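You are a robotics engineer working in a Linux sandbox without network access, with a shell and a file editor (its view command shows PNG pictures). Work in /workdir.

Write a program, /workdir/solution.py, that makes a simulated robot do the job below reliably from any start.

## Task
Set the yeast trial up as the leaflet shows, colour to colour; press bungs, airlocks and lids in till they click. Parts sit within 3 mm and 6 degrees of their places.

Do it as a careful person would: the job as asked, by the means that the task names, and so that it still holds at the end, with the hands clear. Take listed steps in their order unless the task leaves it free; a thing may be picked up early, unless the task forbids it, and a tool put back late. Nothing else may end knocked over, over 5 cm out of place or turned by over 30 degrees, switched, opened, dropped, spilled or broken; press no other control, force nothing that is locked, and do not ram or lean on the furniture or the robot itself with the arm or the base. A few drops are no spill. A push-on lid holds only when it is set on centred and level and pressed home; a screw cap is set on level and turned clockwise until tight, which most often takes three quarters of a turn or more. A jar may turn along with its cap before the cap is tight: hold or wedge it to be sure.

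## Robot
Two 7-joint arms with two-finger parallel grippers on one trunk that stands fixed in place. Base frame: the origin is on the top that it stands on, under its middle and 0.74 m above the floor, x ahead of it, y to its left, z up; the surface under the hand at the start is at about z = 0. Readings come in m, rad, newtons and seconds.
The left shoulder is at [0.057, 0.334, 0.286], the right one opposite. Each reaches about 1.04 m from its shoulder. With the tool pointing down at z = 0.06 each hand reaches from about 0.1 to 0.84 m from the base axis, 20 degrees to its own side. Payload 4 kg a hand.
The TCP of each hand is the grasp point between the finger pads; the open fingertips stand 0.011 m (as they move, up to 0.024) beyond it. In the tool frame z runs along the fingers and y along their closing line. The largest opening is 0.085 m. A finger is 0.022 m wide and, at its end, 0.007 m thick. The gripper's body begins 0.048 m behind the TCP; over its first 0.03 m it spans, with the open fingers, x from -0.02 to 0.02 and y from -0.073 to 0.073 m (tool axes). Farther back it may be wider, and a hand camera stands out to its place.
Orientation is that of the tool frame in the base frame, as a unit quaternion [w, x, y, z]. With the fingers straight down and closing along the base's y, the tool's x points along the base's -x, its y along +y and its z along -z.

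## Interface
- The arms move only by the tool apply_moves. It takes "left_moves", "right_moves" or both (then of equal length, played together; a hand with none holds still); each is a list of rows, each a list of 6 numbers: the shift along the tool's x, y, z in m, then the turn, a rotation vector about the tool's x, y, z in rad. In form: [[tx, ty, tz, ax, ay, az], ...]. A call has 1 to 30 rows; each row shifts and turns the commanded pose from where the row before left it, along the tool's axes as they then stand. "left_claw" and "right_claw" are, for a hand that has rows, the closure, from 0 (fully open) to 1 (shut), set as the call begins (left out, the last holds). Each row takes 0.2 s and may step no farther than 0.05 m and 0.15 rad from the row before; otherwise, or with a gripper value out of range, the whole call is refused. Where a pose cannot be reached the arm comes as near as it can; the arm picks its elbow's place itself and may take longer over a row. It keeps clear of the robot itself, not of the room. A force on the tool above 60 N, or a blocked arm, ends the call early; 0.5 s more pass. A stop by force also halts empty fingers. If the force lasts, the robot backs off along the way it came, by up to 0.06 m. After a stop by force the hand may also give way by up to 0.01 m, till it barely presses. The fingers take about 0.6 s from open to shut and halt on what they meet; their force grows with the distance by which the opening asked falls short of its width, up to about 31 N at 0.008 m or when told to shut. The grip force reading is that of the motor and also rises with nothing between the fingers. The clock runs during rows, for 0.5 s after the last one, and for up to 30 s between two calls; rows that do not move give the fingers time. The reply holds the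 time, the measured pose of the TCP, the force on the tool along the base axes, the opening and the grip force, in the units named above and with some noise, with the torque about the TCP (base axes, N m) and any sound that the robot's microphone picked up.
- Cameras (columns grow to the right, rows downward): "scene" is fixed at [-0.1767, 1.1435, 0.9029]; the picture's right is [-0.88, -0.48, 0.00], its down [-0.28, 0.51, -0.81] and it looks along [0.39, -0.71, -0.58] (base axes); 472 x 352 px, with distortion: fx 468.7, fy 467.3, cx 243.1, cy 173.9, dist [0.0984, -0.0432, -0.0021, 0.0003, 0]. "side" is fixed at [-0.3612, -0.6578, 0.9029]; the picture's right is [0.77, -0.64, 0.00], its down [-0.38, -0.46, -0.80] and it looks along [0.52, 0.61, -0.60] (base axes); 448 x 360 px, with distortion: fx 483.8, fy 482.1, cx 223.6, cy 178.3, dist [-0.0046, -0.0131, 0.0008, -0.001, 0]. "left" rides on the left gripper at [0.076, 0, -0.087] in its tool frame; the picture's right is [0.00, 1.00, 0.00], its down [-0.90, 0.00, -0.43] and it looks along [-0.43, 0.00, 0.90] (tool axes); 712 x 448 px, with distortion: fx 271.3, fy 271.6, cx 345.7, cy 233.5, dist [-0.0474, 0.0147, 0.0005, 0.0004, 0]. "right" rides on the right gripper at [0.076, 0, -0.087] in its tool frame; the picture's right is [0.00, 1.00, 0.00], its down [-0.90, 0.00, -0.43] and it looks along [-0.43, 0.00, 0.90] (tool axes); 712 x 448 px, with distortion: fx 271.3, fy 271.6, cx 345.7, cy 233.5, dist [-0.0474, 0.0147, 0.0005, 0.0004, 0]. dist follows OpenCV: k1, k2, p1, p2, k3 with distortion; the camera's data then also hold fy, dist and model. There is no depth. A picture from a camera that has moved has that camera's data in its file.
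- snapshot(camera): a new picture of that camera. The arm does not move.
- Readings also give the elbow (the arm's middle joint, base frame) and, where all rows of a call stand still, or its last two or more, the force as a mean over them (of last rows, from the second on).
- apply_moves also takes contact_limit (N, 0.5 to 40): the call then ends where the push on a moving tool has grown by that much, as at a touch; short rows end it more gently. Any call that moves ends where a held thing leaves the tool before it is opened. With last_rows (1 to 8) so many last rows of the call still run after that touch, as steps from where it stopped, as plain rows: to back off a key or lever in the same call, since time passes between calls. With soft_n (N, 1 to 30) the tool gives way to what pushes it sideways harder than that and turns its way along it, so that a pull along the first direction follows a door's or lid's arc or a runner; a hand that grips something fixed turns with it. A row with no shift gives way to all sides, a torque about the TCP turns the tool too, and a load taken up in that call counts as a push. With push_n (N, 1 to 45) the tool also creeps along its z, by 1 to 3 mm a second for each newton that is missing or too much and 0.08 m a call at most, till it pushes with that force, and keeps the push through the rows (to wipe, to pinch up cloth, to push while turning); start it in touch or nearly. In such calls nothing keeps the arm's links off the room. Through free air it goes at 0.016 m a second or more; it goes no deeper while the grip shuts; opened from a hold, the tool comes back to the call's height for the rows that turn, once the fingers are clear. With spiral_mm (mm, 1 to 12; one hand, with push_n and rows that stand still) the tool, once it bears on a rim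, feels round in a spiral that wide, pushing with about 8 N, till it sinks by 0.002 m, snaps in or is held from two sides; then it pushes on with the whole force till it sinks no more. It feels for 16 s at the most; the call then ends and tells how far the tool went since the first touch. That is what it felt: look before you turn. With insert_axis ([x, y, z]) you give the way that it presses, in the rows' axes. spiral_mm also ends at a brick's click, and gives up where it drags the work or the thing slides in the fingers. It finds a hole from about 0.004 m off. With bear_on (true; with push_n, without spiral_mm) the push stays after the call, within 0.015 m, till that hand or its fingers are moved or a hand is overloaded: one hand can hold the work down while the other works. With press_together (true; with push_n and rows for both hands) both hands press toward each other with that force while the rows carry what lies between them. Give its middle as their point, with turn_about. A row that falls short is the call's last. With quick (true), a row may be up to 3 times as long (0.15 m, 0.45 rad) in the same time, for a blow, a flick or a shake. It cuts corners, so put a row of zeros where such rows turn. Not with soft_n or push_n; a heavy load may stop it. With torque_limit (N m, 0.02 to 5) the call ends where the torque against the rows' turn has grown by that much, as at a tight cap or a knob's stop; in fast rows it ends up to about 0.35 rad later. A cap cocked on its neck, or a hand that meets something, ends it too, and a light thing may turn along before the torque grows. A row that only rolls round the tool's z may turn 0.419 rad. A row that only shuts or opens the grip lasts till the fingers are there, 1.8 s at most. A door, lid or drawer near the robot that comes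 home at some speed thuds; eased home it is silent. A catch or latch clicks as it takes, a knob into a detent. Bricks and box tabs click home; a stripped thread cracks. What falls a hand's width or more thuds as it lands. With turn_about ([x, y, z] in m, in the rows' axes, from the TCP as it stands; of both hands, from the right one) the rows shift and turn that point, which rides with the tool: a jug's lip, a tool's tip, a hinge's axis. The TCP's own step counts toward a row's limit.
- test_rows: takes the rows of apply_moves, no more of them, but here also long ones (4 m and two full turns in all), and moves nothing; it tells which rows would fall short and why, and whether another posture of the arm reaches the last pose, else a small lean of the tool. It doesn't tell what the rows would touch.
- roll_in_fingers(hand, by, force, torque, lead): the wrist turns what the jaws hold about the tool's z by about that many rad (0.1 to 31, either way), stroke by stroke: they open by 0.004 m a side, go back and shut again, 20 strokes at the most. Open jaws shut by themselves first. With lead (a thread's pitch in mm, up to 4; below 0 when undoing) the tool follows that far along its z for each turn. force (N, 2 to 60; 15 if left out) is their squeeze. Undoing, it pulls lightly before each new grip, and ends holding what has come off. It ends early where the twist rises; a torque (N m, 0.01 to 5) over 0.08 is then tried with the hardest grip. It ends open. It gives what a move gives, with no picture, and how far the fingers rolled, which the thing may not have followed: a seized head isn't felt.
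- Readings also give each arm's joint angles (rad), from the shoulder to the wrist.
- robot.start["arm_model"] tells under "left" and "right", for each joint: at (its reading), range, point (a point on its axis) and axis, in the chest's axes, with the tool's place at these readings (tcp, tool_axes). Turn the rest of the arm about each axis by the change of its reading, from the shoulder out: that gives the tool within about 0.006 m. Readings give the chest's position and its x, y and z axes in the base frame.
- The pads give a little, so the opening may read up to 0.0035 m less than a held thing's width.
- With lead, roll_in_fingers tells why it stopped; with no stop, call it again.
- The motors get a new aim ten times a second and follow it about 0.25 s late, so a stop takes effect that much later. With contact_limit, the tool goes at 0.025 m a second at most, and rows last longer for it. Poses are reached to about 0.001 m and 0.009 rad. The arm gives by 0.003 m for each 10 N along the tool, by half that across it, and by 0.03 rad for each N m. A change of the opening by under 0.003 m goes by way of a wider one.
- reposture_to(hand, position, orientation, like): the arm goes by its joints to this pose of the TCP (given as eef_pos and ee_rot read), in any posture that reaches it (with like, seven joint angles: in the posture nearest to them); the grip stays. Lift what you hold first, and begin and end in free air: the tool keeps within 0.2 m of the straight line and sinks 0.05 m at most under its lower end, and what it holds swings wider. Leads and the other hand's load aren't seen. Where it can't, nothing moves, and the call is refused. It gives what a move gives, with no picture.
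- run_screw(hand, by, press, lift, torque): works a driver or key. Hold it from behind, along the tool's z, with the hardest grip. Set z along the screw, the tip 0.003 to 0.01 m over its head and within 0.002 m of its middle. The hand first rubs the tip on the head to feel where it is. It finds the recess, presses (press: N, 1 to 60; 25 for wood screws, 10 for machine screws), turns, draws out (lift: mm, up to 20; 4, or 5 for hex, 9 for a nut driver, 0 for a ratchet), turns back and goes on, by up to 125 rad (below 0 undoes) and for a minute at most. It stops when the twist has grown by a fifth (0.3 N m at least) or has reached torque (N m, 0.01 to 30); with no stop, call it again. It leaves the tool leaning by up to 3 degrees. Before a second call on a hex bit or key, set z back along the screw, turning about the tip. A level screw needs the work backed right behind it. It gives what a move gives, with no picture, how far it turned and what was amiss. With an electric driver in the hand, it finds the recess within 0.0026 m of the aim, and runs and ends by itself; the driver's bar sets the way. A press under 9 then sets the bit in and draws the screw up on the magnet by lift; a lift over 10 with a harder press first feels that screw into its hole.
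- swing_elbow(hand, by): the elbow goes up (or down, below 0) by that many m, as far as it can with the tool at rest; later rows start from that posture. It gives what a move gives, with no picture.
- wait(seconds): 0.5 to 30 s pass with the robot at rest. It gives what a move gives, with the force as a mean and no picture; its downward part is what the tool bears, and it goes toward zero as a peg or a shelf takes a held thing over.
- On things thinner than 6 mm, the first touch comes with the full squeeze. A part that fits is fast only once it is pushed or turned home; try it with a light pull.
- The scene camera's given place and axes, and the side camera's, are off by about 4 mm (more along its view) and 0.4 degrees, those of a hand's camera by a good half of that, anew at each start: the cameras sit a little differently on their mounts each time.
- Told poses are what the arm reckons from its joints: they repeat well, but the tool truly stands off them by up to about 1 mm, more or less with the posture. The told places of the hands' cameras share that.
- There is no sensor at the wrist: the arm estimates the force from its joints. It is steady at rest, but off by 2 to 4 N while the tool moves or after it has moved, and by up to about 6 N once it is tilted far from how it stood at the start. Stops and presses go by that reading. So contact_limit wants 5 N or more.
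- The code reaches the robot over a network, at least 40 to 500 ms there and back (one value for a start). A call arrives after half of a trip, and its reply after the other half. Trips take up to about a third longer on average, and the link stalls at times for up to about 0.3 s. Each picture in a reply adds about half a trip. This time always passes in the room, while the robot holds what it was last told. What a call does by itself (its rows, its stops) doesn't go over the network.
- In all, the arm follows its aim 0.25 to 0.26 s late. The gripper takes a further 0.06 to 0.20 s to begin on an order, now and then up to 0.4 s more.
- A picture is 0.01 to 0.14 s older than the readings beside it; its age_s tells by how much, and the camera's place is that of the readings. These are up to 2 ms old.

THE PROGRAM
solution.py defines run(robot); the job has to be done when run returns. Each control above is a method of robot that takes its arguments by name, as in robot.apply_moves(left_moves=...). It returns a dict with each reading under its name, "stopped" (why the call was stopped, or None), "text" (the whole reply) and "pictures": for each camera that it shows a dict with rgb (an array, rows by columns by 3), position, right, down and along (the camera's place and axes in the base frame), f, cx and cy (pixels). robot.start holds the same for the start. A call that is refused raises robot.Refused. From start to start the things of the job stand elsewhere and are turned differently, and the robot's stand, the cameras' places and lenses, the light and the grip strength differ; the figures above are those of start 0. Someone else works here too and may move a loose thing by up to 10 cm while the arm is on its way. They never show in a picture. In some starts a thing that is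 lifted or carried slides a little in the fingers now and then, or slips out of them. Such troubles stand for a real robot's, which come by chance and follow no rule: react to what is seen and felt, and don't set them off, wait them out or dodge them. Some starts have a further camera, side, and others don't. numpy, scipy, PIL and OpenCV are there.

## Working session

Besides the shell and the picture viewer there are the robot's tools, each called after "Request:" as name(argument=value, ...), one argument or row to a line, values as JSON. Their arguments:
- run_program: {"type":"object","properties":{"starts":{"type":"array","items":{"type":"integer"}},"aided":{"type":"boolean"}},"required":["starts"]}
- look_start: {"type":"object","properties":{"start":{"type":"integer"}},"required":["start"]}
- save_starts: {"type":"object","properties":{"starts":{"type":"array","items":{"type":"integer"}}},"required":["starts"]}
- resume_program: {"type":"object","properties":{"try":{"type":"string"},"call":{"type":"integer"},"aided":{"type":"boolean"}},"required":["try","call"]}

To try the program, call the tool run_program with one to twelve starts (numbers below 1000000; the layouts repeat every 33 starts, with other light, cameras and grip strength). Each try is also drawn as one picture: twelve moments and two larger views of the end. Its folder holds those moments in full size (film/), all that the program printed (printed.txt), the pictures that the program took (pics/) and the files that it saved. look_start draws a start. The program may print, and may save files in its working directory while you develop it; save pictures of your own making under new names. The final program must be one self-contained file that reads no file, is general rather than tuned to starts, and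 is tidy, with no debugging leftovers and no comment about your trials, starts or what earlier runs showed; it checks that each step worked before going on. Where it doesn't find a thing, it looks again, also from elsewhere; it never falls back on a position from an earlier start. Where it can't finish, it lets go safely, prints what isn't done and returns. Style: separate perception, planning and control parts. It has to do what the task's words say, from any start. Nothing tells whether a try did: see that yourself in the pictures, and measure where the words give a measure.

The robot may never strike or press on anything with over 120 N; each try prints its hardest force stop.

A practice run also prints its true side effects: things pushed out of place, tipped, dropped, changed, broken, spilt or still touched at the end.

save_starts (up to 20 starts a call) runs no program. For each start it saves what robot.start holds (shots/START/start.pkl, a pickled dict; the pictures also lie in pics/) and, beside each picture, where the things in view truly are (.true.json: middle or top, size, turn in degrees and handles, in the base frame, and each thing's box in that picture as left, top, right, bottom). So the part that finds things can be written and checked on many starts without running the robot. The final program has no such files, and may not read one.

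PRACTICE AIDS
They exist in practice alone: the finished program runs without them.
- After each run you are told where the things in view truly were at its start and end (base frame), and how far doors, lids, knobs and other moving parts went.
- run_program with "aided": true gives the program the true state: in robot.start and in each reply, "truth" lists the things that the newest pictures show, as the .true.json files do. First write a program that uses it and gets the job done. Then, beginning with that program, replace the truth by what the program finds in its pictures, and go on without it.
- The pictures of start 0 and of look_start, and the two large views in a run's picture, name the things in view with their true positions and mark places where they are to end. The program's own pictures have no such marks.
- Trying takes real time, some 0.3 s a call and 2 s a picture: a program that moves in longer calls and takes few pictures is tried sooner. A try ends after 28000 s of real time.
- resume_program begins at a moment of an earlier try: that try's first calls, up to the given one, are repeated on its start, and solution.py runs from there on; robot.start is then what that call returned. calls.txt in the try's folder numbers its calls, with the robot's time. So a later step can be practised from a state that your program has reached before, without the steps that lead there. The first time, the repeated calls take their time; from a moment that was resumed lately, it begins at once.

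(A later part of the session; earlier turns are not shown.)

View /workdir/dev/a.png

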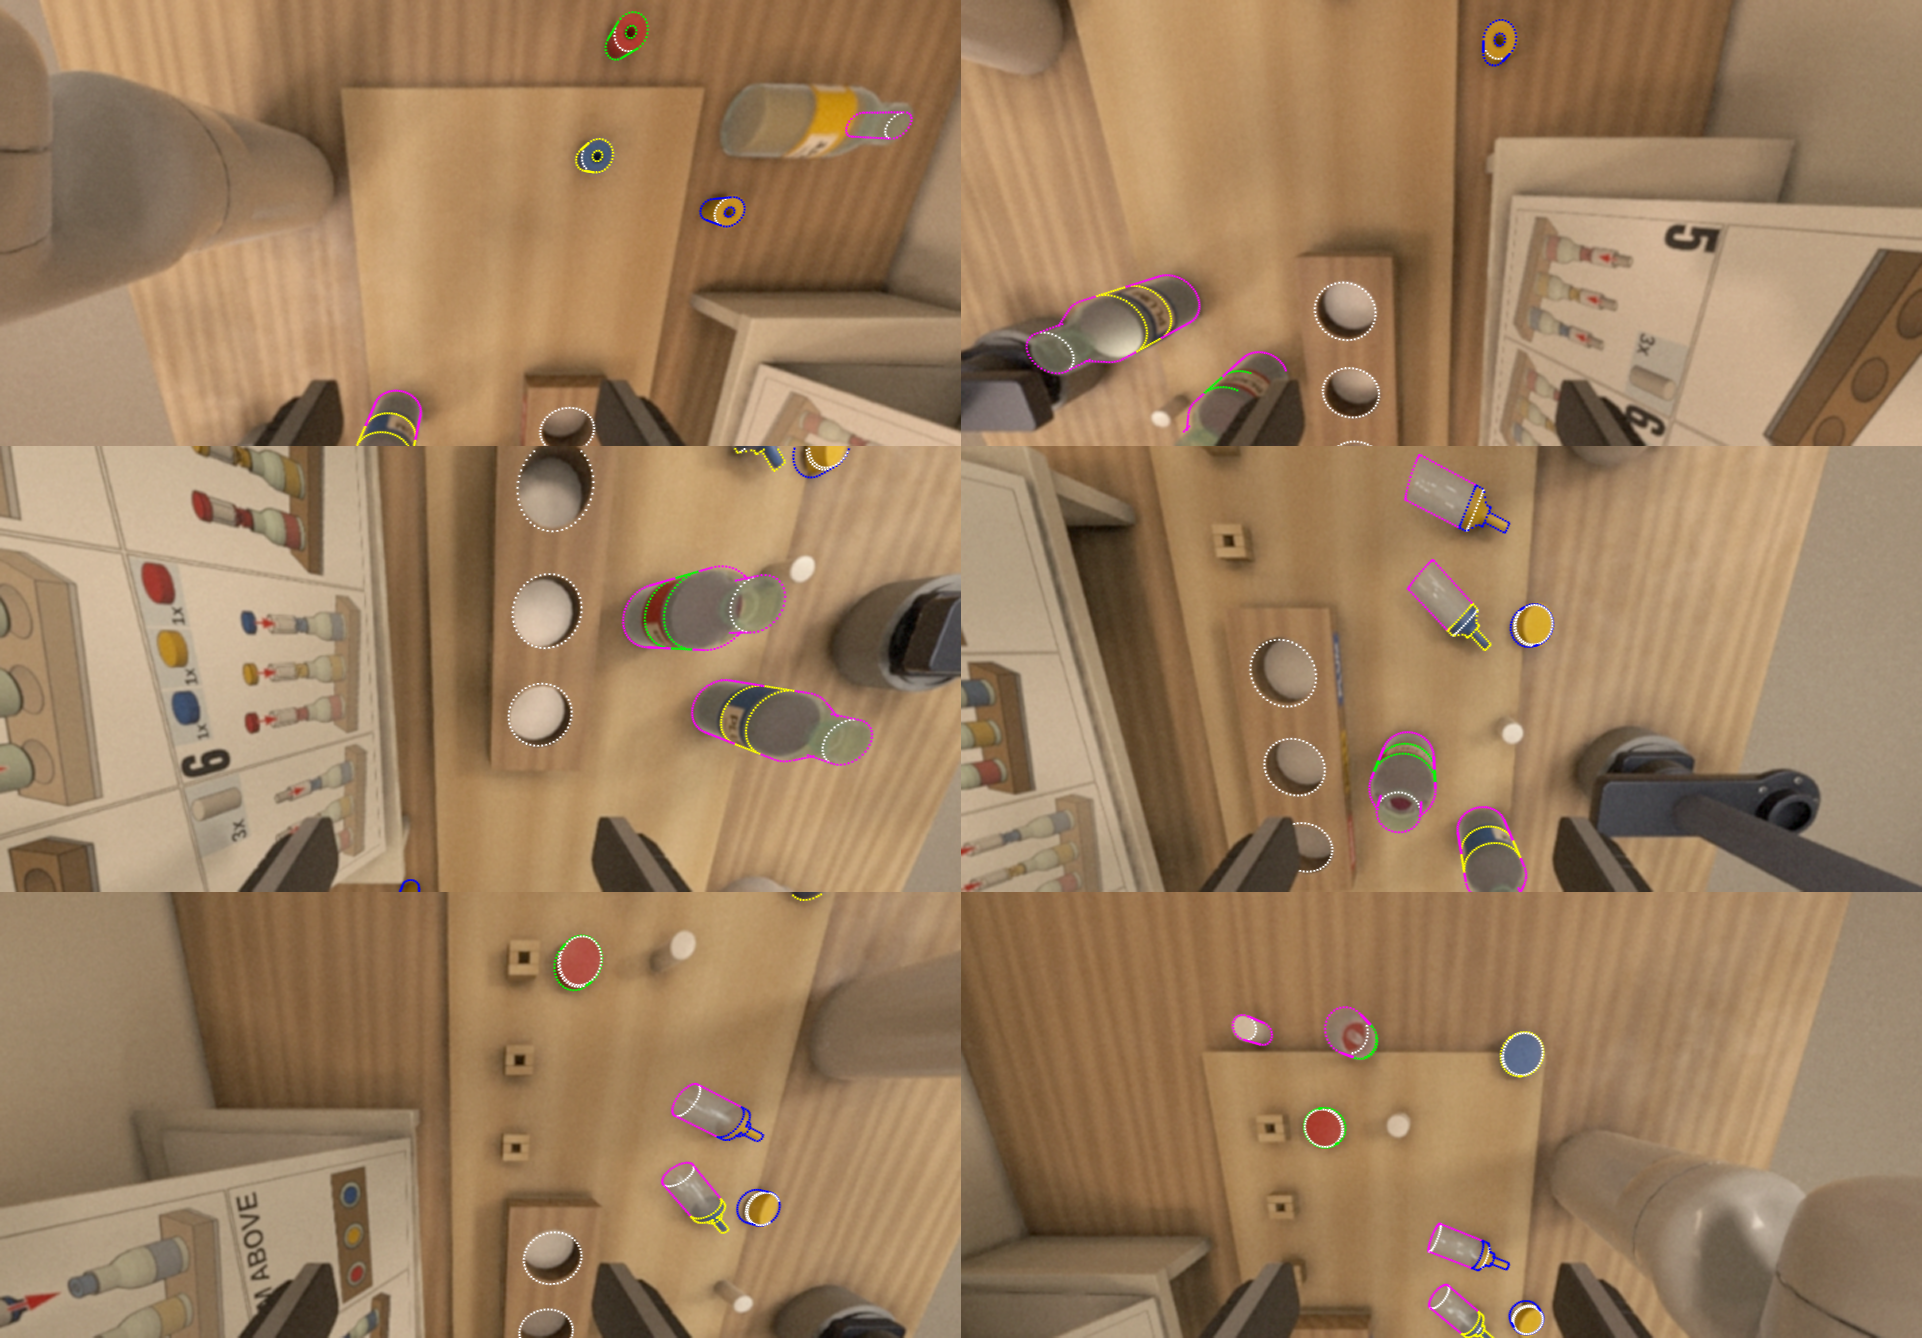

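```bash
cd /workdir; wc -l src/* dev/*.py; cat src/a_geometry.py src/a2_model.py
```

```text
  123 src/a2_model.py
  186 src/a_geometry.py
  180 src/b1_pictures.py
  272 src/b2_finding.py
  117 src/c1_kinematics.py
   90 src/d_control.py
   38 dev/basic.py
   35 dev/cam.py
   21 dev/common.py
    5 dev/data.py
   78 dev/exp.py
   11 dev/fitik.py
   26 dev/kin.py
   11 dev/list.py
   22 dev/list2.py
   33 dev/maps.py
   18 dev/mont.py
   10 dev/pics.py
   23 dev/pt.py
   32 dev/survey0.py
   12 dev/t1.py
   16 dev/t2.py
   35 dev/t3.py
   19 dev/t4.py
   10 dev/t5.py
   33 dev/t6.py
   25 dev/t7.py
   16 dev/wire.py
 1497 total
"""Set up the yeast trial: bottles, bungs, airlocks, bells and lids, colour to colour.

The file has five parts: geometry and the model of the workplace, perception,
planning, control, and the job itself.  Lengths are in metres and poses are
4 x 4 matrices in the base frame.  A part's frame has its origin at the end that
points down in the finished trial, and its z axis points to the other end.
"""
import functools
import heapq
import itertools
from dataclasses import dataclass, field

import cv2
import numpy as np

# =============================================================================
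# Geometry
# =============================================================================

X, Y, Z = np.eye(3)
HANDS = ("left", "right")


def norm(v):
    return np.linalg.norm(v, axis=-1)


def unit(v):
    v = np.asarray(v, float)
    return v / np.maximum(norm(v), 1e-12)[..., None]


def dot(a, b):
    return np.sum(a * b, axis=-1)


def heading(angle):
    return np.stack([np.cos(angle), np.sin(angle), np.zeros_like(angle)], axis=-1)


def frame(origin, z=Z, x=None):
    """Pose(s) with this origin and z axis, and an x axis as near to x as can be."""
    z = unit(z)
    if x is None:
        x = np.where(np.abs(z[..., :1]) < 0.9, X, Y)
    origin, z, x = np.broadcast_arrays(np.asarray(origin, float), z, x)
    x = unit(x - z * dot(x, z)[..., None])
    pose = np.zeros(origin.shape[:-1] + (4, 4))
    pose[..., :3, :] = np.stack([x, np.cross(z, x), z, origin], axis=-1)
    pose[..., 3, 3] = 1
    return pose


def invert(pose):
    return np.linalg.inv(pose)


def transform(pose, points):
    return points @ np.swapaxes(pose[..., :3, :3], -1, -2) + pose[..., None, :3, 3]


def shifted(pose, by):
    """The pose moved along the base axes."""
    out = np.array(pose)
    out[..., :3, 3] += by
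    return out


def backed(pose, distance):
    """The pose drawn back along its own z axis."""
    return shifted(pose, -distance * pose[..., :3, 2])


def turned(pose, by, about):
    """The pose turned by a rotation vector about a point, both in the base frame."""
    rotation = rotation_matrix(by)
    out = np.array(pose)
    out[..., :3, :3] = rotation @ pose[..., :3, :3]
    out[..., :3, 3] = about + (rotation @ (pose[..., :3, 3] - about)[..., None])[..., 0]
    return out


def spins(count):
    """Evenly spaced turns about the z axis."""
    return frame(np.zeros(3), Z, heading(np.arange(count) * 2 * np.pi / count))


def rotation_matrix(vector):
    angle = norm(vector)[..., None, None]
    skew = np.cross(np.eye(3), unit(vector)[..., None, :])
    return np.eye(3) + np.sin(angle) * skew + (1 - np.cos(angle)) * skew @ skew


def rotation_vector(r):
    v = 0.5 * np.stack([r[..., 2, 1] - r[..., 1, 2], r[..., 0, 2] - r[..., 2, 0],
                        r[..., 1, 0] - r[..., 0, 1]], axis=-1)
    return unit(v) * np.arctan2(norm(v), 0.5 * (np.trace(r, axis1=-2, axis2=-1) - 1))[..., None]


def separation(a, b):
    """Distance and angle between two poses."""
    turn = np.swapaxes(a[..., :3, :3], -1, -2) @ b[..., :3, :3]
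    return norm(a[..., :3, 3] - b[..., :3, 3]), norm(rotation_vector(turn))


def angle_between(a, b):
    return np.arctan2(norm(np.cross(a, b)), dot(a, b))


def line(a, b, step, turn=0.14):
    """Poses on the straight way from a (left out) to b."""
    distance, angle = separation(a, b)
    count = int(max(1, np.ceil(distance / step), np.ceil(angle / turn)))
    share = np.arange(1, count + 1)[:, None] / count
    spin = rotation_vector(a[:3, :3].T @ b[:3, :3])
    poses = np.tile(a, (count, 1, 1))
    poses[:, :3, :3] = a[:3, :3] @ rotation_matrix(share * spin)
    poses[:, :3, 3] += share * (b[:3, 3] - a[:3, 3])
    return poses


@dataclass
class Solid:
    """A box, or a cylinder along its z axis, given by its middle and half sizes."""
    pose: np.ndarray
    half: tuple
    round: bool = False

    @classmethod
    def box(cls, pose, low, high):
        low, high = np.array(low), np.array(high)
        return cls(pose @ frame((low + high) / 2), tuple((high - low) / 2))

    @classmethod
    def rod(cls, a, b, radius):
        a, b = np.asarray(a, float), np.asarray(b, float)
        return cls(frame((a + b) / 2, b - a), (radius, radius, norm(b - a) / 2), True)

    def hull(self):
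        """Points on its edges, close enough together to stand for it in a picture."""
        across, along = np.linspace(-1, 1, 9), np.linspace(-1, 1, 25)
        if self.round:
            ring = heading(np.arange(16) * np.pi / 8)
            points = (ring + along[:, None, None] * Z).reshape(-1, 3)
        else:
            points = np.array([np.roll([a, b, t], k) for a in (-1, 1) for b in (-1, 1)
                               for t in across for k in range(3)])
        return transform(self.pose, points * self.half)

    def distance(self, points):
        local = np.abs((points - self.pose[:3, 3]) @ self.pose[:3, :3])
        if self.round:
            local[..., 0] = local[..., 1] = np.hypot(local[..., 0], local[..., 1])
        over = (local - self.half)[..., int(self.round):]
        return norm(np.maximum(over, 0)) + np.minimum(over.max(axis=-1), 0)

    def hides(self, eye, points):
        """Which of the points lie behind it, seen from the eye."""
        start = (eye - self.pose[:3, 3]) @ self.pose[:3, :3]
        ways = (points - eye) @ self.pose[:3, :3] + 1e-12
        ends = np.array([(sign * np.array(self.half) - start) / ways for sign in (-1, 1)])
        enter, leave = ends.min(axis=0).max(axis=-1), ends.max(axis=0).min(axis=-1)
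        if self.round:
            square = dot(ways[:, :2], ways[:, :2])
            middle = -(ways[:, :2] @ start[:2]) / square
            chord = middle ** 2 - (start[:2] @ start[:2] - self.half[0] ** 2) / square
            chord = np.sqrt(np.maximum(chord, 0))
            enter, leave = np.maximum(enter, middle - chord), np.minimum(leave, middle + chord)
        return np.maximum(enter, 0) < np.minimum(leave, 0.99)


def clearance(centres, radii, solids, enough=0.03):
    """Smallest gap between each set of spheres (..., k, 3) and the solids."""
    points = centres.reshape(-1, 3)
    radii = np.broadcast_to(radii, centres.shape[:-1]).ravel()
    gaps = np.full(len(points), enough)
    squares = dot(points, points)
    for solid in solids if len(points) else ():
        middle = solid.pose[:3, 3]
        reach = norm(np.array(solid.half)) + enough + radii
        near = np.flatnonzero(squares - 2 * points @ middle + middle @ middle < reach ** 2)
        if len(near):
            gaps[near] = np.minimum(gaps[near], solid.distance(points[near]) - radii[near])
    return gaps.reshape(centres.shape[:-1]).min(axis=-1)


# =============================================================================
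# The parts and the workplace
# =============================================================================

COLOURS = ("red", "yellow", "blue")
STEPS = ("bottle", "bung", "airlock", "bell", "lid")


class Shape:
    """A body of revolution.  The profile runs from the foot to the top as (height, radius,
    surface of the next stretch) in mm; a surface is "tint", "label", "clear" or "hole"."""

    def __init__(self, profile, blocks, seat, depth):
        self.heights, self.radii = np.array([row[:2] for row in profile], float).T / 1000
        self.surfaces = np.array([row[2] for row in profile[:-1]])
        self.length, self.radius = self.heights[-1], self.radii.max()
        self.blocks = np.array(blocks) / 1000    # cylinders around it: from, to, radius
        self.seat = seat / 1000                  # its foot over the bottle's, once it is home
        self.depth = depth / 1000                # how far it goes into what carries it
        self.normals = unit(np.stack([np.diff(self.heights), -np.diff(self.radii)], axis=1))

    def solids(self, pose):
        return [Solid.rod(*transform(pose, np.outer([low, high], Z)), radius)
                for low, high, radius in self.blocks]

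    def spheres(self):
        """Points around its outside, as spheres of no size."""
        ring = heading(np.arange(8) * np.pi / 4)
        points = np.vstack([radius * ring + height * Z for low, high, radius in self.blocks
                            for height in np.linspace(low, high, 2 + int((high - low) / 0.025))])
        return np.hstack([points, np.zeros((len(points), 1))])


SHAPES = {
    "bottle": Shape([(0, 0, "clear"), (0, 28, "clear"), (46, 28, "label"), (78, 28, "clear"),
                     (92, 28, "clear"), (114, 16.2, "clear"), (135, 16.2, "clear"), (135, 0, "")],
                    blocks=[(0, 97, 28), (97, 107, 24), (107, 135, 17)], seat=0, depth=30),
    "bung": Shape([(0, 0, "tint"), (0, 10.5, "tint"), (30, 13.5, "tint"), (30, 4.3, "hole"),
                   (30, 0, "")],
                  blocks=[(0, 30, 13.5)], seat=119, depth=16),
    "airlock": Shape([(0, 0, "tint"), (0, 4, "tint"), (20, 4, "tint"), (20, 7.5, "tint"),
                      (24, 7.5, "tint"), (31, 16, "tint"), (38, 16, "clear"), (88, 16, "clear"),
                      (88, 0, "")],
                     blocks=[(0, 20, 4), (20, 27, 10), (27, 88, 16)], seat=129, depth=20),
    "bell": Shape([(0, 0, "clear"), (0, 10, "clear"), (36, 10, "clear"), (36, 0, "")],
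                  blocks=[(0, 36, 10)], seat=166, depth=22),
    "lid": Shape([(0, 0, "tint"), (0, 19, "tint"), (12, 19, "tint"), (13, 18, "tint"), (13, 0, "")],
                 blocks=[(0, 13, 19)], seat=207, depth=10),
}


@dataclass(eq=False)
class Part:
    kind: str
    colour: str
    pose: np.ndarray
    placed: bool = False
    views: list = field(default_factory=list)    # pictures that show it where it now is

    @property
    def shape(self):
        return SHAPES[self.kind]

    @property
    def axis(self):
        return self.pose[:3, 2]

    @property
    def middle(self):
        return self.pose[:3, 3] + self.axis * self.shape.length / 2

    def solids(self):
        return self.shape.solids(self.pose)


class Bench:
    """The fixed furniture, in the frame of the bottle holder: x away from the robot."""

    BOARD_TOP, HOLE_FLOOR, HOLDER_TOP = 0.012, 0.020, 0.050
    HOLE_PITCH, HOLE_RADIUS = 0.09, 0.0295
    BOARD = (-0.225, -0.43, -0.05), (0.105, 0.43, BOARD_TOP)
    TABLE = (-0.47, -0.6, -0.05), (0.33, 0.6, 0.0)

    def __init__(self, pose):
        self.pose = pose
        self.ground = Solid.box(pose, (-1, -1.5, -0.2), (0.4, 1.5, 0.0))
        self.board = Solid.box(pose, *self.BOARD)
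        self.table = Solid.box(pose, *self.TABLE)
        self.holder = Solid.box(pose, (-0.046, -0.145, 0), (0.046, 0.145, self.HOLDER_TOP))
        self.sockets = [Solid.box(pose, (0.027, y - 0.013, 0), (0.053, y + 0.013, 0.035))
                        for y in (-0.2, -0.28, -0.36)]
        leaflet = pose @ frame([0.122, 0, 0.1], [0.193, 0, 0.265], X)
        self.stand = [Solid.box(pose, (0.121, -0.237, 0.087), (0.33, 0.237, 0.104)),
                      Solid.box(pose, (0.132, 0.217, 0), (0.33, 0.233, 0.09)),
                      Solid.box(pose, (0.132, -0.233, 0), (0.33, -0.217, 0.09)),
                      Solid.box(leaflet, (-0.006, -0.237, 0.005), (0.025, 0.237, 0.345))]
        self.wall = Solid.box(pose, (0.32, -1.5, 0), (0.6, 1.5, 1.5))

    def solids(self):
        return [self.ground, self.board, self.holder, self.wall, *self.sockets, *self.stand]

    def hole(self, index):
        """Pose of a bottle that stands in a hole; they count from the left."""
        return self.pose @ frame([0, (1 - index) * self.HOLE_PITCH, self.HOLE_FLOOR])

    def height(self, points):
        """Height of the table, or the board on it, under these points."""
        return np.where(self.board.distance(points * [1, 1, 0]) < 0, self.BOARD_TOP, 0.0)


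CAMERA_POST = [Solid.rod([0, 0, 0], [0, 0, 0.055], 0.054),
               Solid.box(np.eye(4), (-0.115, -0.03, 0.05), (0.058, 0.03, 0.12)),
               Solid.rod([-0.01, 0, 0.12], [-0.2, 0, 0.75], 0.03)]

FULL_OPENING = 0.085
CAMERA_MOUNT = frame([0.0757, 0, -0.0875], [-0.4303, 0, 0.9027], Y)


def fingertip_reach(opening):
    """How far the fingertips stand beyond the TCP; the fingers close on an arc."""
    return np.sqrt(0.05715 ** 2 - (opening / 2 - 0.0051) ** 2) - 0.0322
```

```bash
cd /workdir; cat src/b1_pictures.py src/b2_finding.py
```

```text
# =============================================================================
# Perception
# =============================================================================

PALE, ANY = 3, -1    # after the three colours: the channel for clear plastic, and for none
OPPONENTS = np.array([[0.33, 0.33, 0.33], [1.2, 0, -1.2], [0.9, -1.8, 0.9]], np.float32).T


def ramp(value, low, high):
    return np.clip((value - low) / (high - low), 0, 1)


def chroma(rgb):
    """Log ratios red over green and green over blue, which shade hardly changes."""
    logs = np.log(rgb.astype(np.float32) + 6)
    return logs[..., :2] - logs[..., 1:]


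def gripper_solids(tool, opening):
    """What the gripper hides from its own camera."""
    side, tip = opening / 2, fingertip_reach(opening)
    solids = [Solid.box(tool, (-0.03, -0.075, -0.1), (0.022, 0.075, -0.037))]
    for mirror in (tool, tool @ frame(np.zeros(3), Z, -X)):
        solids += [Solid.box(mirror, (-0.012, side + 0.001, tip - 0.04), (0.012, side + 0.014, tip)),
                   Solid.box(mirror, (-0.02, side + 0.002, -0.06), (0.02, side + 0.038, tip - 0.036))]
    return solids


class View:
    """A hand camera's picture, rid of distortion, and what each of its pixels looks like."""

    def __init__(self, picture, camera, occluders=()):
        self.focal = np.array([picture["f"], picture.get("fy", picture["f"])])
        self.centre = np.array([picture["cx"], picture["cy"]])
        matrix = np.vstack([np.column_stack([np.diag(self.focal), self.centre]), Z])
        self.size = np.array(picture["rgb"].shape[1::-1])
        maps = cv2.initUndistortRectifyMap(matrix, np.array(picture.get("dist", np.zeros(5))), None,
                                           matrix, self.size.tolist(), cv2.CV_32FC1)
        rgb = cv2.remap(picture["rgb"], *maps, cv2.INTER_CUBIC, borderMode=cv2.BORDER_REPLICATE)
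        self.rgb = cv2.GaussianBlur(rgb, (0, 0), 0.6)
        self.camera = camera
        self.occluders = list(occluders)
        self.looks = None

    @property
    def eye(self):
        return self.camera[:3, 3]

    def project(self, points):
        """Pixel positions, and whether they lie in the picture."""
        local = (points - self.eye) @ self.camera[:3, :3]
        pixels = local[..., :2] / np.maximum(local[..., 2:], 1e-3) * self.focal + self.centre
        return pixels, (local[..., 2] > 0.02) & np.all((pixels > 1) & (pixels < self.size - 2), axis=-1)

    def sees(self, points, solids=()):
        seen = self.project(points)[1]
        for solid in (*self.occluders, *solids):
            seen &= ~solid.hides(self.eye, points)
        return seen

    def paint(self, mask, points, value):
        """Fill the convex outline of the points."""
        points = points[(points - self.eye) @ self.camera[:3, 2] > 0.015]
        if len(points) > 2:
            pixels = np.round(self.project(points)[0]).astype(np.int32)
            cv2.fillConvexPoly(mask, cv2.convexHull(pixels), value)

    def area(self, shown, hidden):
        """Mask of the pixels that show one of the first solids and none of the others."""
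        mask = np.zeros(self.rgb.shape[:2], np.uint8)
        for solid in shown:
            self.paint(mask, solid.hull(), 1)
        for solid in (*self.occluders, *hidden):
            self.paint(mask, solid.hull(), 0)
        return cv2.erode(mask, np.ones((3, 3), np.uint8))

    def classify(self, wood):
        """Rate each pixel as red, yellow, blue and pale, given the chroma of bare wood."""
        red_green, green_blue = np.moveaxis(chroma(self.rgb) - wood, -1, 0)
        warmth = red_green + green_blue
        red = ramp(red_green - 0.5 * green_blue, 0.22, 0.5)
        yellow = ramp(green_blue - 0.5 * red_green, 0.14, 0.36)
        blue = ramp(-warmth, 0.66, 0.95) * (1 - red)
        pale = ramp(-warmth, 0.1, 0.28) * (1 - np.maximum(red, blue))
        self.looks = (255 * np.dstack([red, yellow, blue, pale])).astype(np.uint8)

    def edges_near(self, points, outward, channels, reach):
        """Edges that cross the lines through the points: offsets in pixels, their weights,
        and the size of a pixel.  An edge counts more if its channel fades outward."""
        pixel = (points - self.eye) @ self.camera[:3, 2] / self.focal[0]
        steps = np.arange(-reach - 2, reach + 3)
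        spots = self.project(points[:, None] + (pixel[:, None] * outward)[:, None] * steps[:, None])[0]
        spots = spots.astype(np.float32)
        rgb = cv2.remap(self.rgb, spots, None, cv2.INTER_LINEAR, borderMode=cv2.BORDER_REPLICATE)
        rgb = rgb.astype(np.float32)
        contrast = norm((rgb[:, 2:] - rgb[:, :-2]) @ OPPONENTS) / (rgb.mean(axis=(1, 2))[:, None] + 20)
        before, here, after = contrast[:, :-2], contrast[:, 1:-1], contrast[:, 2:]
        peak = (here > before) & (here >= after)
        offsets = steps[2:-2] + peak * 0.5 * (after - before) / np.maximum(2 * here - before - after, 1e-6)
        fades = np.full(here.shape, 0.3)
        if self.looks is not None:
            looks = cv2.remap(self.looks, spots, None, cv2.INTER_LINEAR, borderMode=cv2.BORDER_REPLICATE)
            looks = looks[np.arange(len(points)), :, channels] / 255
            fades = np.where(channels[:, None] == ANY, fades, ramp(looks[:, :-4] - looks[:, 4:], -0.05, 0.6))
        return offsets, peak * ramp(here, 0.04, 0.22) * (0.1 + 0.9 * fades), pixel


def align(pose, outline, views, about, spread, reaches=(8, 3), expected=None):
    """Move a pose till its outline lies on the edges in the views.

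    outline(pose, view) gives the visible points, their outward directions and channels.
    spread is how far the expected pose is trusted: a 6 x 6 covariance of its shift and its
    turn about a point of the body.  Gives the pose and the share of its outline that is found.
    """
    expected = pose if expected is None else expected
    prior = np.linalg.inv(spread)
    support = 0.0
    for reach in reaches:
        pivot = transform(pose, about[None])[0]
        found = []
        for view in views:
            points, outward, channels = outline(pose, view)
            if len(points) > 3:
                offsets, weights, pixel = view.edges_near(points, outward, channels, reach)
                rates = np.hstack([outward, np.cross(points - pivot, outward)]) / pixel[:, None]
                found.append((offsets, weights, rates))
        if not found:
            return pose, 0.0
        offsets, weights, rates = (np.concatenate(column) for column in zip(*found))
        back = np.append(transform(expected, about[None])[0] - pivot,
                         rotation_vector(expected[:3, :3] @ pose[:3, :3].T))
        change = np.zeros(6)
        for blur in np.geomspace(0.6 * reach, 0.2 * reach, 8):
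            near = weights * np.exp(-0.5 * ((offsets - (rates @ change)[:, None]) / blur) ** 2)
            total = near.sum(axis=1)
            trust = total / (total + 0.25)
            targets = dot(near, offsets) / (total + 1e-9)
            weighted = rates.T * trust / (0.5 + blur) ** 2
            change = np.linalg.solve(weighted @ rates + prior, weighted @ targets + prior @ back)
        pose = shifted(turned(pose, change[3:], pivot), change[:3])
        support = trust.mean() / 0.8
    return pose, support


def covariance(shift, turn, axes=np.eye(3)):
    """Spread of a pose from the standard deviations along, and about, these axes."""
    out = np.zeros((6, 6))
    out[:3, :3] = axes * np.square(shift) @ axes.T
    out[3:, 3:] = axes * np.square(turn) @ axes.T
    return out


def pad_outline(tool, view):
    """The sharp edges of the two pads of the open gripper, as an outline of the tool."""
    front, rear, tip, root = 0.011, -0.0108, 0.011, -0.0263
    face, seam, back = 0.0426, 0.0442, 0.0493
    segments = np.array([[(front, face, tip), (rear, face, tip)],
                         [(rear, face, tip), (rear, face, root)],
                         [(front, seam, tip), (front, seam, root)],
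                         [(front, back, tip), (front, back, root)],
                         [(front, seam, root), (front, back, root)],
                         [(rear, face, root), (rear, face + 0.003, root)]])
    a, b = transform(tool, np.vstack([segments, segments * [1, -1, 1]])).transpose(1, 0, 2)
    points = a + np.linspace(0.2, 0.85, 10)[:, None, None] * (b - a)
    outward = unit(np.cross(b - a, points - view.eye))
    return points.reshape(-1, 3), outward.reshape(-1, 3), np.full(points.size // 3, ANY)


def find_mount(pictures):
    """Where a hand's camera really sits on the tool, from pictures of its open fingers."""
    views = [View(picture, CAMERA_MOUNT) for picture in pictures]
    eye = CAMERA_MOUNT[:3, 3]
    spread = covariance([0.003] * 3, [0.002] * 3)
    guesses = np.array(list(itertools.product((-0.003, 0, 0.003), repeat=3)))
    fits = [align(frame(guess), pad_outline, views[:3], eye, spread, (6, 3), np.eye(4)) for guess in guesses]
    tool = max(fits, key=lambda fit: fit[1])[0]
    tool, support = align(tool, pad_outline, views, eye, spread, (3, 2), np.eye(4))
    return invert(tool) @ CAMERA_MOUNT, support


def part_outline(kind, colour, solids=()):
    """The outline function of a part: its silhouette, creases and changes of surface."""
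    shape = SHAPES[kind]
    heights, radii, normals = shape.heights, shape.radii, shape.normals
    tint = COLOURS.index(colour) if colour else PALE
    channels = np.array([{"tint": tint, "label": tint, "clear": PALE, "hole": ANY}[surface]
                         for surface in shape.surfaces])
    counts = np.maximum(12, (2 * np.pi * radii / 0.0025).astype(int))
    ring = np.repeat(np.arange(1, len(radii) - 1), counts[1:-1])
    ring_angles = np.concatenate([np.arange(count) * 2 * np.pi / count for count in counts[1:-1]])
    bend = normals[ring - 1, 0] * normals[ring, 1] - normals[ring - 1, 1] * normals[ring, 0]
    counts = np.ceil(np.diff(heights) / 0.0025).astype(int)
    face = np.repeat(np.arange(len(counts)), counts)
    share = np.concatenate([(np.arange(count) + 0.5) / max(count, 1) for count in counts])

    def outline(pose, view):
        local = frame(pose[:3, 3], pose[:3, 2], view.eye - pose[:3, 3] + 1e-6)
        eye = transform(invert(local), view.eye[None])[0]

        # Rings, where a face toward the camera meets one away from it, or an unlike one.
        radial = heading(ring_angles)
        on_rings = radii[ring, None] * radial + heights[ring, None] * Z
        below, above = (normals[k, :1] * radial + normals[k, 1:] * Z for k in (ring - 1, ring))
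        sight = unit(eye - on_rings)
        lower, upper = dot(below, sight), dot(above, sight)
        rim = (lower * upper < 0) & (bend > 0.05)
        both = np.minimum(lower, upper) > 0.1
        seam = both & (channels[ring - 1] != channels[ring])
        crease = both & ~seam & (bend > 0.6)
        upper_counts = np.where(rim, upper > 0, channels[ring] == tint)
        side = np.where(rim[:, None], below + above,
                        np.cross(np.cross(Z, radial), above) * np.where(upper_counts, 1, -1)[:, None])
        across = unit(np.cross(np.cross(Z, radial), sight))
        across *= np.sign(dot(across, side))[:, None]
        kinds = np.where(crease, ANY, np.where(upper_counts, channels[ring], channels[ring - 1]))
        keep = rim | seam | crease
        found = [(on_rings[keep], across[keep], kinds[keep])]

        # Lines along the faces, where the line of sight grazes them.
        height = heights[face] + share * np.diff(heights)[face]
        radius = radii[face] + share * np.diff(radii)[face]
        cosine = (radius - normals[face, 1] / normals[face, 0] * (eye[2] - height)) / max(eye[0], 1e-6)
        keep = np.abs(cosine) < 0.98
        for sign in (-1, 1):
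            radial = heading(sign * np.arccos(cosine[keep]))
            found.append((radius[keep, None] * radial + height[keep, None] * Z,
                          normals[face[keep], :1] * radial + normals[face[keep], 1:] * Z,
                          channels[face[keep]]))
        points, outward, kinds = (np.concatenate(column) for column in zip(*found))

        rays = points + np.arange(0.003, shape.length, 0.005)[:, None, None] * unit(eye - points)
        inside = norm(rays[..., :2]) < np.interp(rays[..., 2], heights, radii) - 0.0007
        points = transform(local, points)
        keep = ~inside.any(axis=0) & view.sees(points, solids)
        return points[keep], outward[keep] @ local[:3, :3].T, kinds[keep]
    return outline


def holes_outline(solids=()):
    """The outline function of the holder: the rims of its three holes."""
    radial = np.tile(heading(np.arange(48) * np.pi / 24), (3, 1))
    rims = (Bench.HOLE_RADIUS * radial + Bench.HOLDER_TOP * Z
            + np.repeat([-1, 0, 1], 48)[:, None] * Bench.HOLE_PITCH * Y)

    def outline(pose, view):
        points, outward = transform(pose, rims), radial @ pose[:3, :3].T
        sight = unit(points - view.eye)
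        outward = unit(np.cross(np.cross(Z, outward), sight))
        keep = view.sees(points, solids)
        return points[keep], outward[keep], np.full(keep.sum(), ANY)
    return outline


class Evidence:
    """What a set of views shows at points in space, leaving out what is explained already."""

    def __init__(self, views, shown, hidden):
        self.views = list(views)
        self.masks = [view.area(shown, hidden) for view in self.views]

    def explain(self, solids):
        for view, mask in zip(self.views, self.masks):
            for solid in solids:
                view.paint(mask, solid.hull(), 0)

    def samples(self, points):
        """For each view that has any of the points: it, their looks (0 to 1) and weights."""
        for view, mask in zip(self.views, self.masks):
            pixels, inside = view.project(points)
            if inside.any():
                column, row = np.moveaxis(np.round(pixels * inside[..., None]).astype(int), -1, 0)
                offset = points - view.eye
                yield (view, view.looks[row, column] / np.float32(255),
                       inside * mask[row, column] * (0.3 ** 2 / dot(offset, offset)) ** 1.5)

    def mean_looks(self, points):
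        total, weight = np.zeros(points.shape[:-1] + (4,)), np.full(points.shape[:-1], 0.02)
        for _, looks, weights in self.samples(points):
            total += looks * weights[..., None]
            weight += weights
        return total / weight[..., None]

    def match(self, kind, poses):
        """How well a part fits at these poses (-1 to 1), for each of the three colours."""
        points, normals, areas, surfaces = surface_samples(kind)
        points, normals = transform(poses, points), normals @ np.swapaxes(poses[:, :3, :3], 1, 2)
        total, weight = np.zeros((len(poses), 3)), np.full((len(poses), 1), 0.01)
        for view, looks, weights in self.samples(points):
            weights = weights * areas * np.maximum(dot(normals, unit(view.eye - points)), 0)
            own, pale = looks[..., :PALE], looks[..., PALE:]
            fit = np.where(surfaces == "tint", own, np.where(
                surfaces == "label", np.maximum(own, 0.6 * pale), np.maximum(pale, 0.45 * own)))
            total += np.einsum("ns,nsc->nc", weights, 2 * fit - 1)
            weight += weights.sum(axis=1, keepdims=True)
        return total / weight


@functools.cache
def surface_samples(kind):
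    """Points spread over a part, with their normals, shares of its area and surfaces."""
    shape = SHAPES[kind]
    spacing = np.sqrt(shape.radius * (shape.length + shape.radius) / 22)
    rows = []
    for k, surface in enumerate(shape.surfaces):
        rise, spread = np.diff(shape.heights)[k], np.diff(shape.radii)[k]
        area = np.hypot(rise, spread) * np.pi * (2 * shape.radii[k] + spread)
        count = int(np.ceil(area / spacing ** 2 * (2 if surface == "tint" and kind == "airlock" else 1)))
        for i in range(count * (surface != "hole")):
            share, radial = (i + 0.5) / count, heading(np.array(i * 2.399963))
            radius = shape.radii[k] + share * spread
            rows.append((radius * radial + (shape.heights[k] + share * rise) * Z,
                         shape.normals[k, 0] * radial + shape.normals[k, 1] * Z,
                         area / count * radius / (shape.radii[k] + spread / 2), surface))
    points, normals, areas, surfaces = (np.array(column) for column in zip(*rows))
    return points, normals, areas / areas.sum(), surfaces[:, None]


def grid(low, high, step):
    x, y = np.meshgrid(np.arange(low[0], high[0], step), np.arange(low[1], high[1], step), indexing="ij")
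    return np.stack([x, y, np.zeros_like(x)], axis=-1)


def wood_chroma(views):
    """The chroma of the table top, which takes up most of what lies ahead of the robot."""
    points = grid((0.14, -0.45), (0.46, 0.45), 0.008).reshape(-1, 3)
    samples = []
    for view in views:
        column, row = np.round(view.project(points[view.sees(points)])[0]).astype(int).T
        samples.append(chroma(view.rgb[row, column]))
    return np.median(np.concatenate(samples), axis=0)


def find_bench(views):
    """Look for three pale hole floors in a row with wood around them."""
    step = 0.004
    points = grid((0.1, -0.6), (0.7, 0.6), step)
    evidence = Evidence(views, [Solid.box(np.eye(4), (0, -0.8, -0.01), (0.8, 0.8, 0))], [])
    pale = evidence.mean_looks(points + Bench.HOLE_FLOOR * Z)[..., PALE].astype(np.float32)
    distance = norm(grid((-0.05, -0.05), (0.052, 0.052), step)[:25, :25] + [0.002, 0.002, 0])
    disc, ring = distance < 0.024, (distance > 0.036) & (distance < 0.05)
    holes = cv2.filter2D(pale, -1, (disc / disc.sum() - 1.5 * ring / ring.sum()).astype(np.float32))
    candidates = []
    for yaw in np.radians(np.arange(-30, 31, 3)):
        dx, dy = heading(yaw + np.pi / 2)[:2] * Bench.HOLE_PITCH / step
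        row = [cv2.warpAffine(holes, np.array([[1, 0, k * dy], [0, 1, k * dx]]), holes.shape[::-1])
               for k in (-1, 0, 1)]
        score = np.mean(row, axis=0) + np.min(row, axis=0)
        best = np.unravel_index(score.argmax(), score.shape)
        candidates.append((score[best], frame(points[best], Z, heading(yaw))))
    score, pose = max(candidates, key=lambda candidate: candidate[0])
    near = [view for view in views if norm(view.eye - pose[:3, 3]) < 0.52]
    pose, support = align(pose, holes_outline(), near, 0.05 * Z,
                          covariance([0.01, 0.01, 1e-5], [1e-5, 1e-5, 0.05]), (6, 3, 2))
    return Bench(pose) if score > 0.2 and support > 0.25 else None


def resting_poses(kind, bench, points, yaws=None):
    """Poses of a part with its middle over these points: upright, or lying along the yaws."""
    shape = SHAPES[kind]
    if yaws is None:
        return frame(points * [1, 1, 0] + bench.height(points)[:, None] * Z)
    axes = heading(yaws)
    bearing = points + axes * shape.length * {"airlock": 0.13, "bottle": -0.1}.get(kind, 0)
    middles = points * [1, 1, 0] + (bench.height(bearing) + shape.radius)[:, None] * Z
    return frame(middles - axes * shape.length / 2, axes, Z)


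class Search:
    """Finds loose parts on the table, the largest first."""

    LEAST_MATCH = {"bottle": 0.2, "airlock": 0.15, "lid": 0.2, "bung": 0.2, "bell": 0.0}

    def __init__(self, views, bench, known, around=None, radius=1.0):
        self.bench, self.views = bench, views
        self.solids = [solid for part in known for solid in part.solids()]
        self.evidence = Evidence(views, [bench.table], [bench.holder, *bench.stand, *self.solids])
        low, high = np.array(bench.TABLE)
        self.points = transform(bench.pose, grid(low, high, 0.007).reshape(-1, 3))
        if around is not None:
            self.points = self.points[norm((self.points - around)[:, :2]) < radius]
        self.random = np.random.default_rng(0)

    def _guesses(self, kind):
        """Rows of x, y and yaw, which is NaN for upright, wherever there is more than wood."""
        shape, rows = SHAPES[kind], []
        for lying in (False, True)[:1 if kind == "lid" else 2]:
            height = shape.radius if lying else shape.length * 0.6
            points = self.points + (self.bench.height(self.points) + height)[:, None] * Z
            filled = self.evidence.mean_looks(points)[:, :3 if kind in ("lid", "bung") else 4].sum(axis=1)
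            order = np.argsort(-filled)[:np.sum(filled > 0.4)]
            spots = points[order[::3 if kind == "bottle" else 1][:500], :2]
            yaws = np.arange(10) * np.pi / 5 if lying else [np.nan]
            rows += [np.column_stack([spots, np.full(len(spots), yaw)]) for yaw in yaws]
        return np.vstack(rows)

    def _poses(self, kind, rows):
        points, upright = rows * [1, 1, 0], np.isnan(rows[:, 2])
        points[:, 2] = 0
        return np.where(upright[:, None, None], resting_poses(kind, self.bench, points),
                        resting_poses(kind, self.bench, points, np.nan_to_num(rows[:, 2])))

    def _match(self, kind, rows):
        return np.vstack([self.evidence.match(kind, self._poses(kind, rows[k:k + 400]))
                          for k in range(0, len(rows), 400)])

    def _climb(self, kind, row, channel):
        for scale in (1, 0.6, 0.3):
            rows = row + self.random.normal(size=(30, 3)) * [0.004, 0.004, 0.2] * scale
            rows[0] = row
            scores = self._match(kind, rows)[:, channel]
            row = rows[scores.argmax()]
        return scores.max(), row

    def find(self, kind, colours):
        """The parts of this kind that are to be seen, one at the most for each colour given."""
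        rows, colours, found = self._guesses(kind), list(colours), []
        scores = self._match(kind, rows) if len(rows) else None
        while colours and len(rows):
            channels = np.array([COLOURS.index(colour) if colour else 0 for colour in colours])
            best = scores[:, channels].max(axis=1)
            trials = []
            for group in (np.isnan(rows[:, 2]), ~np.isnan(rows[:, 2])):
                for k in np.flatnonzero(group)[np.argsort(-best[group])[:3]]:
                    choice = scores[k, channels].argmax()
                    trials.append((*self._climb(kind, rows[k], channels[choice]), choice))
            score, row, choice = max(trials, key=lambda trial: trial[0])
            if score < self.LEAST_MATCH[kind]:
                break
            part = Part(kind, colours.pop(choice), self._poses(kind, row[None])[0], views=list(self.views))
            part.score = score
            part.pose, part.support = settle(part, self.views, self.bench, self.solids)
            found.append(part)
            self.solids += part.solids()
            self.evidence.explain(part.solids())
            near = norm(rows[:, :2] - part.middle[:2]) < part.shape.length + 0.05
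            scores[near] = self._match(kind, rows[near]) if near.any() else 0
        return found


def settle(part, views, bench, solids, reaches=(6, 3, 2)):
    """Fit a loose part to the edges in the views, and let it rest on what is under it."""
    shape = part.shape
    views = sorted((view for view in views if view.sees(part.middle[None])[0]),
                   key=lambda view: norm(view.eye - part.middle))[:4]
    outline = part_outline(part.kind, part.colour, [bench.holder, *bench.stand, *bench.sockets, *solids])
    middle = shape.length / 2 * Z
    lean = 0.3 if part.kind == "lid" else 0.08
    pose, support = align(part.pose, outline, views, middle,
                          covariance([0.01, 0.01, 0.004], [lean, lean, 0.3]), reaches)
    return pose, support
```

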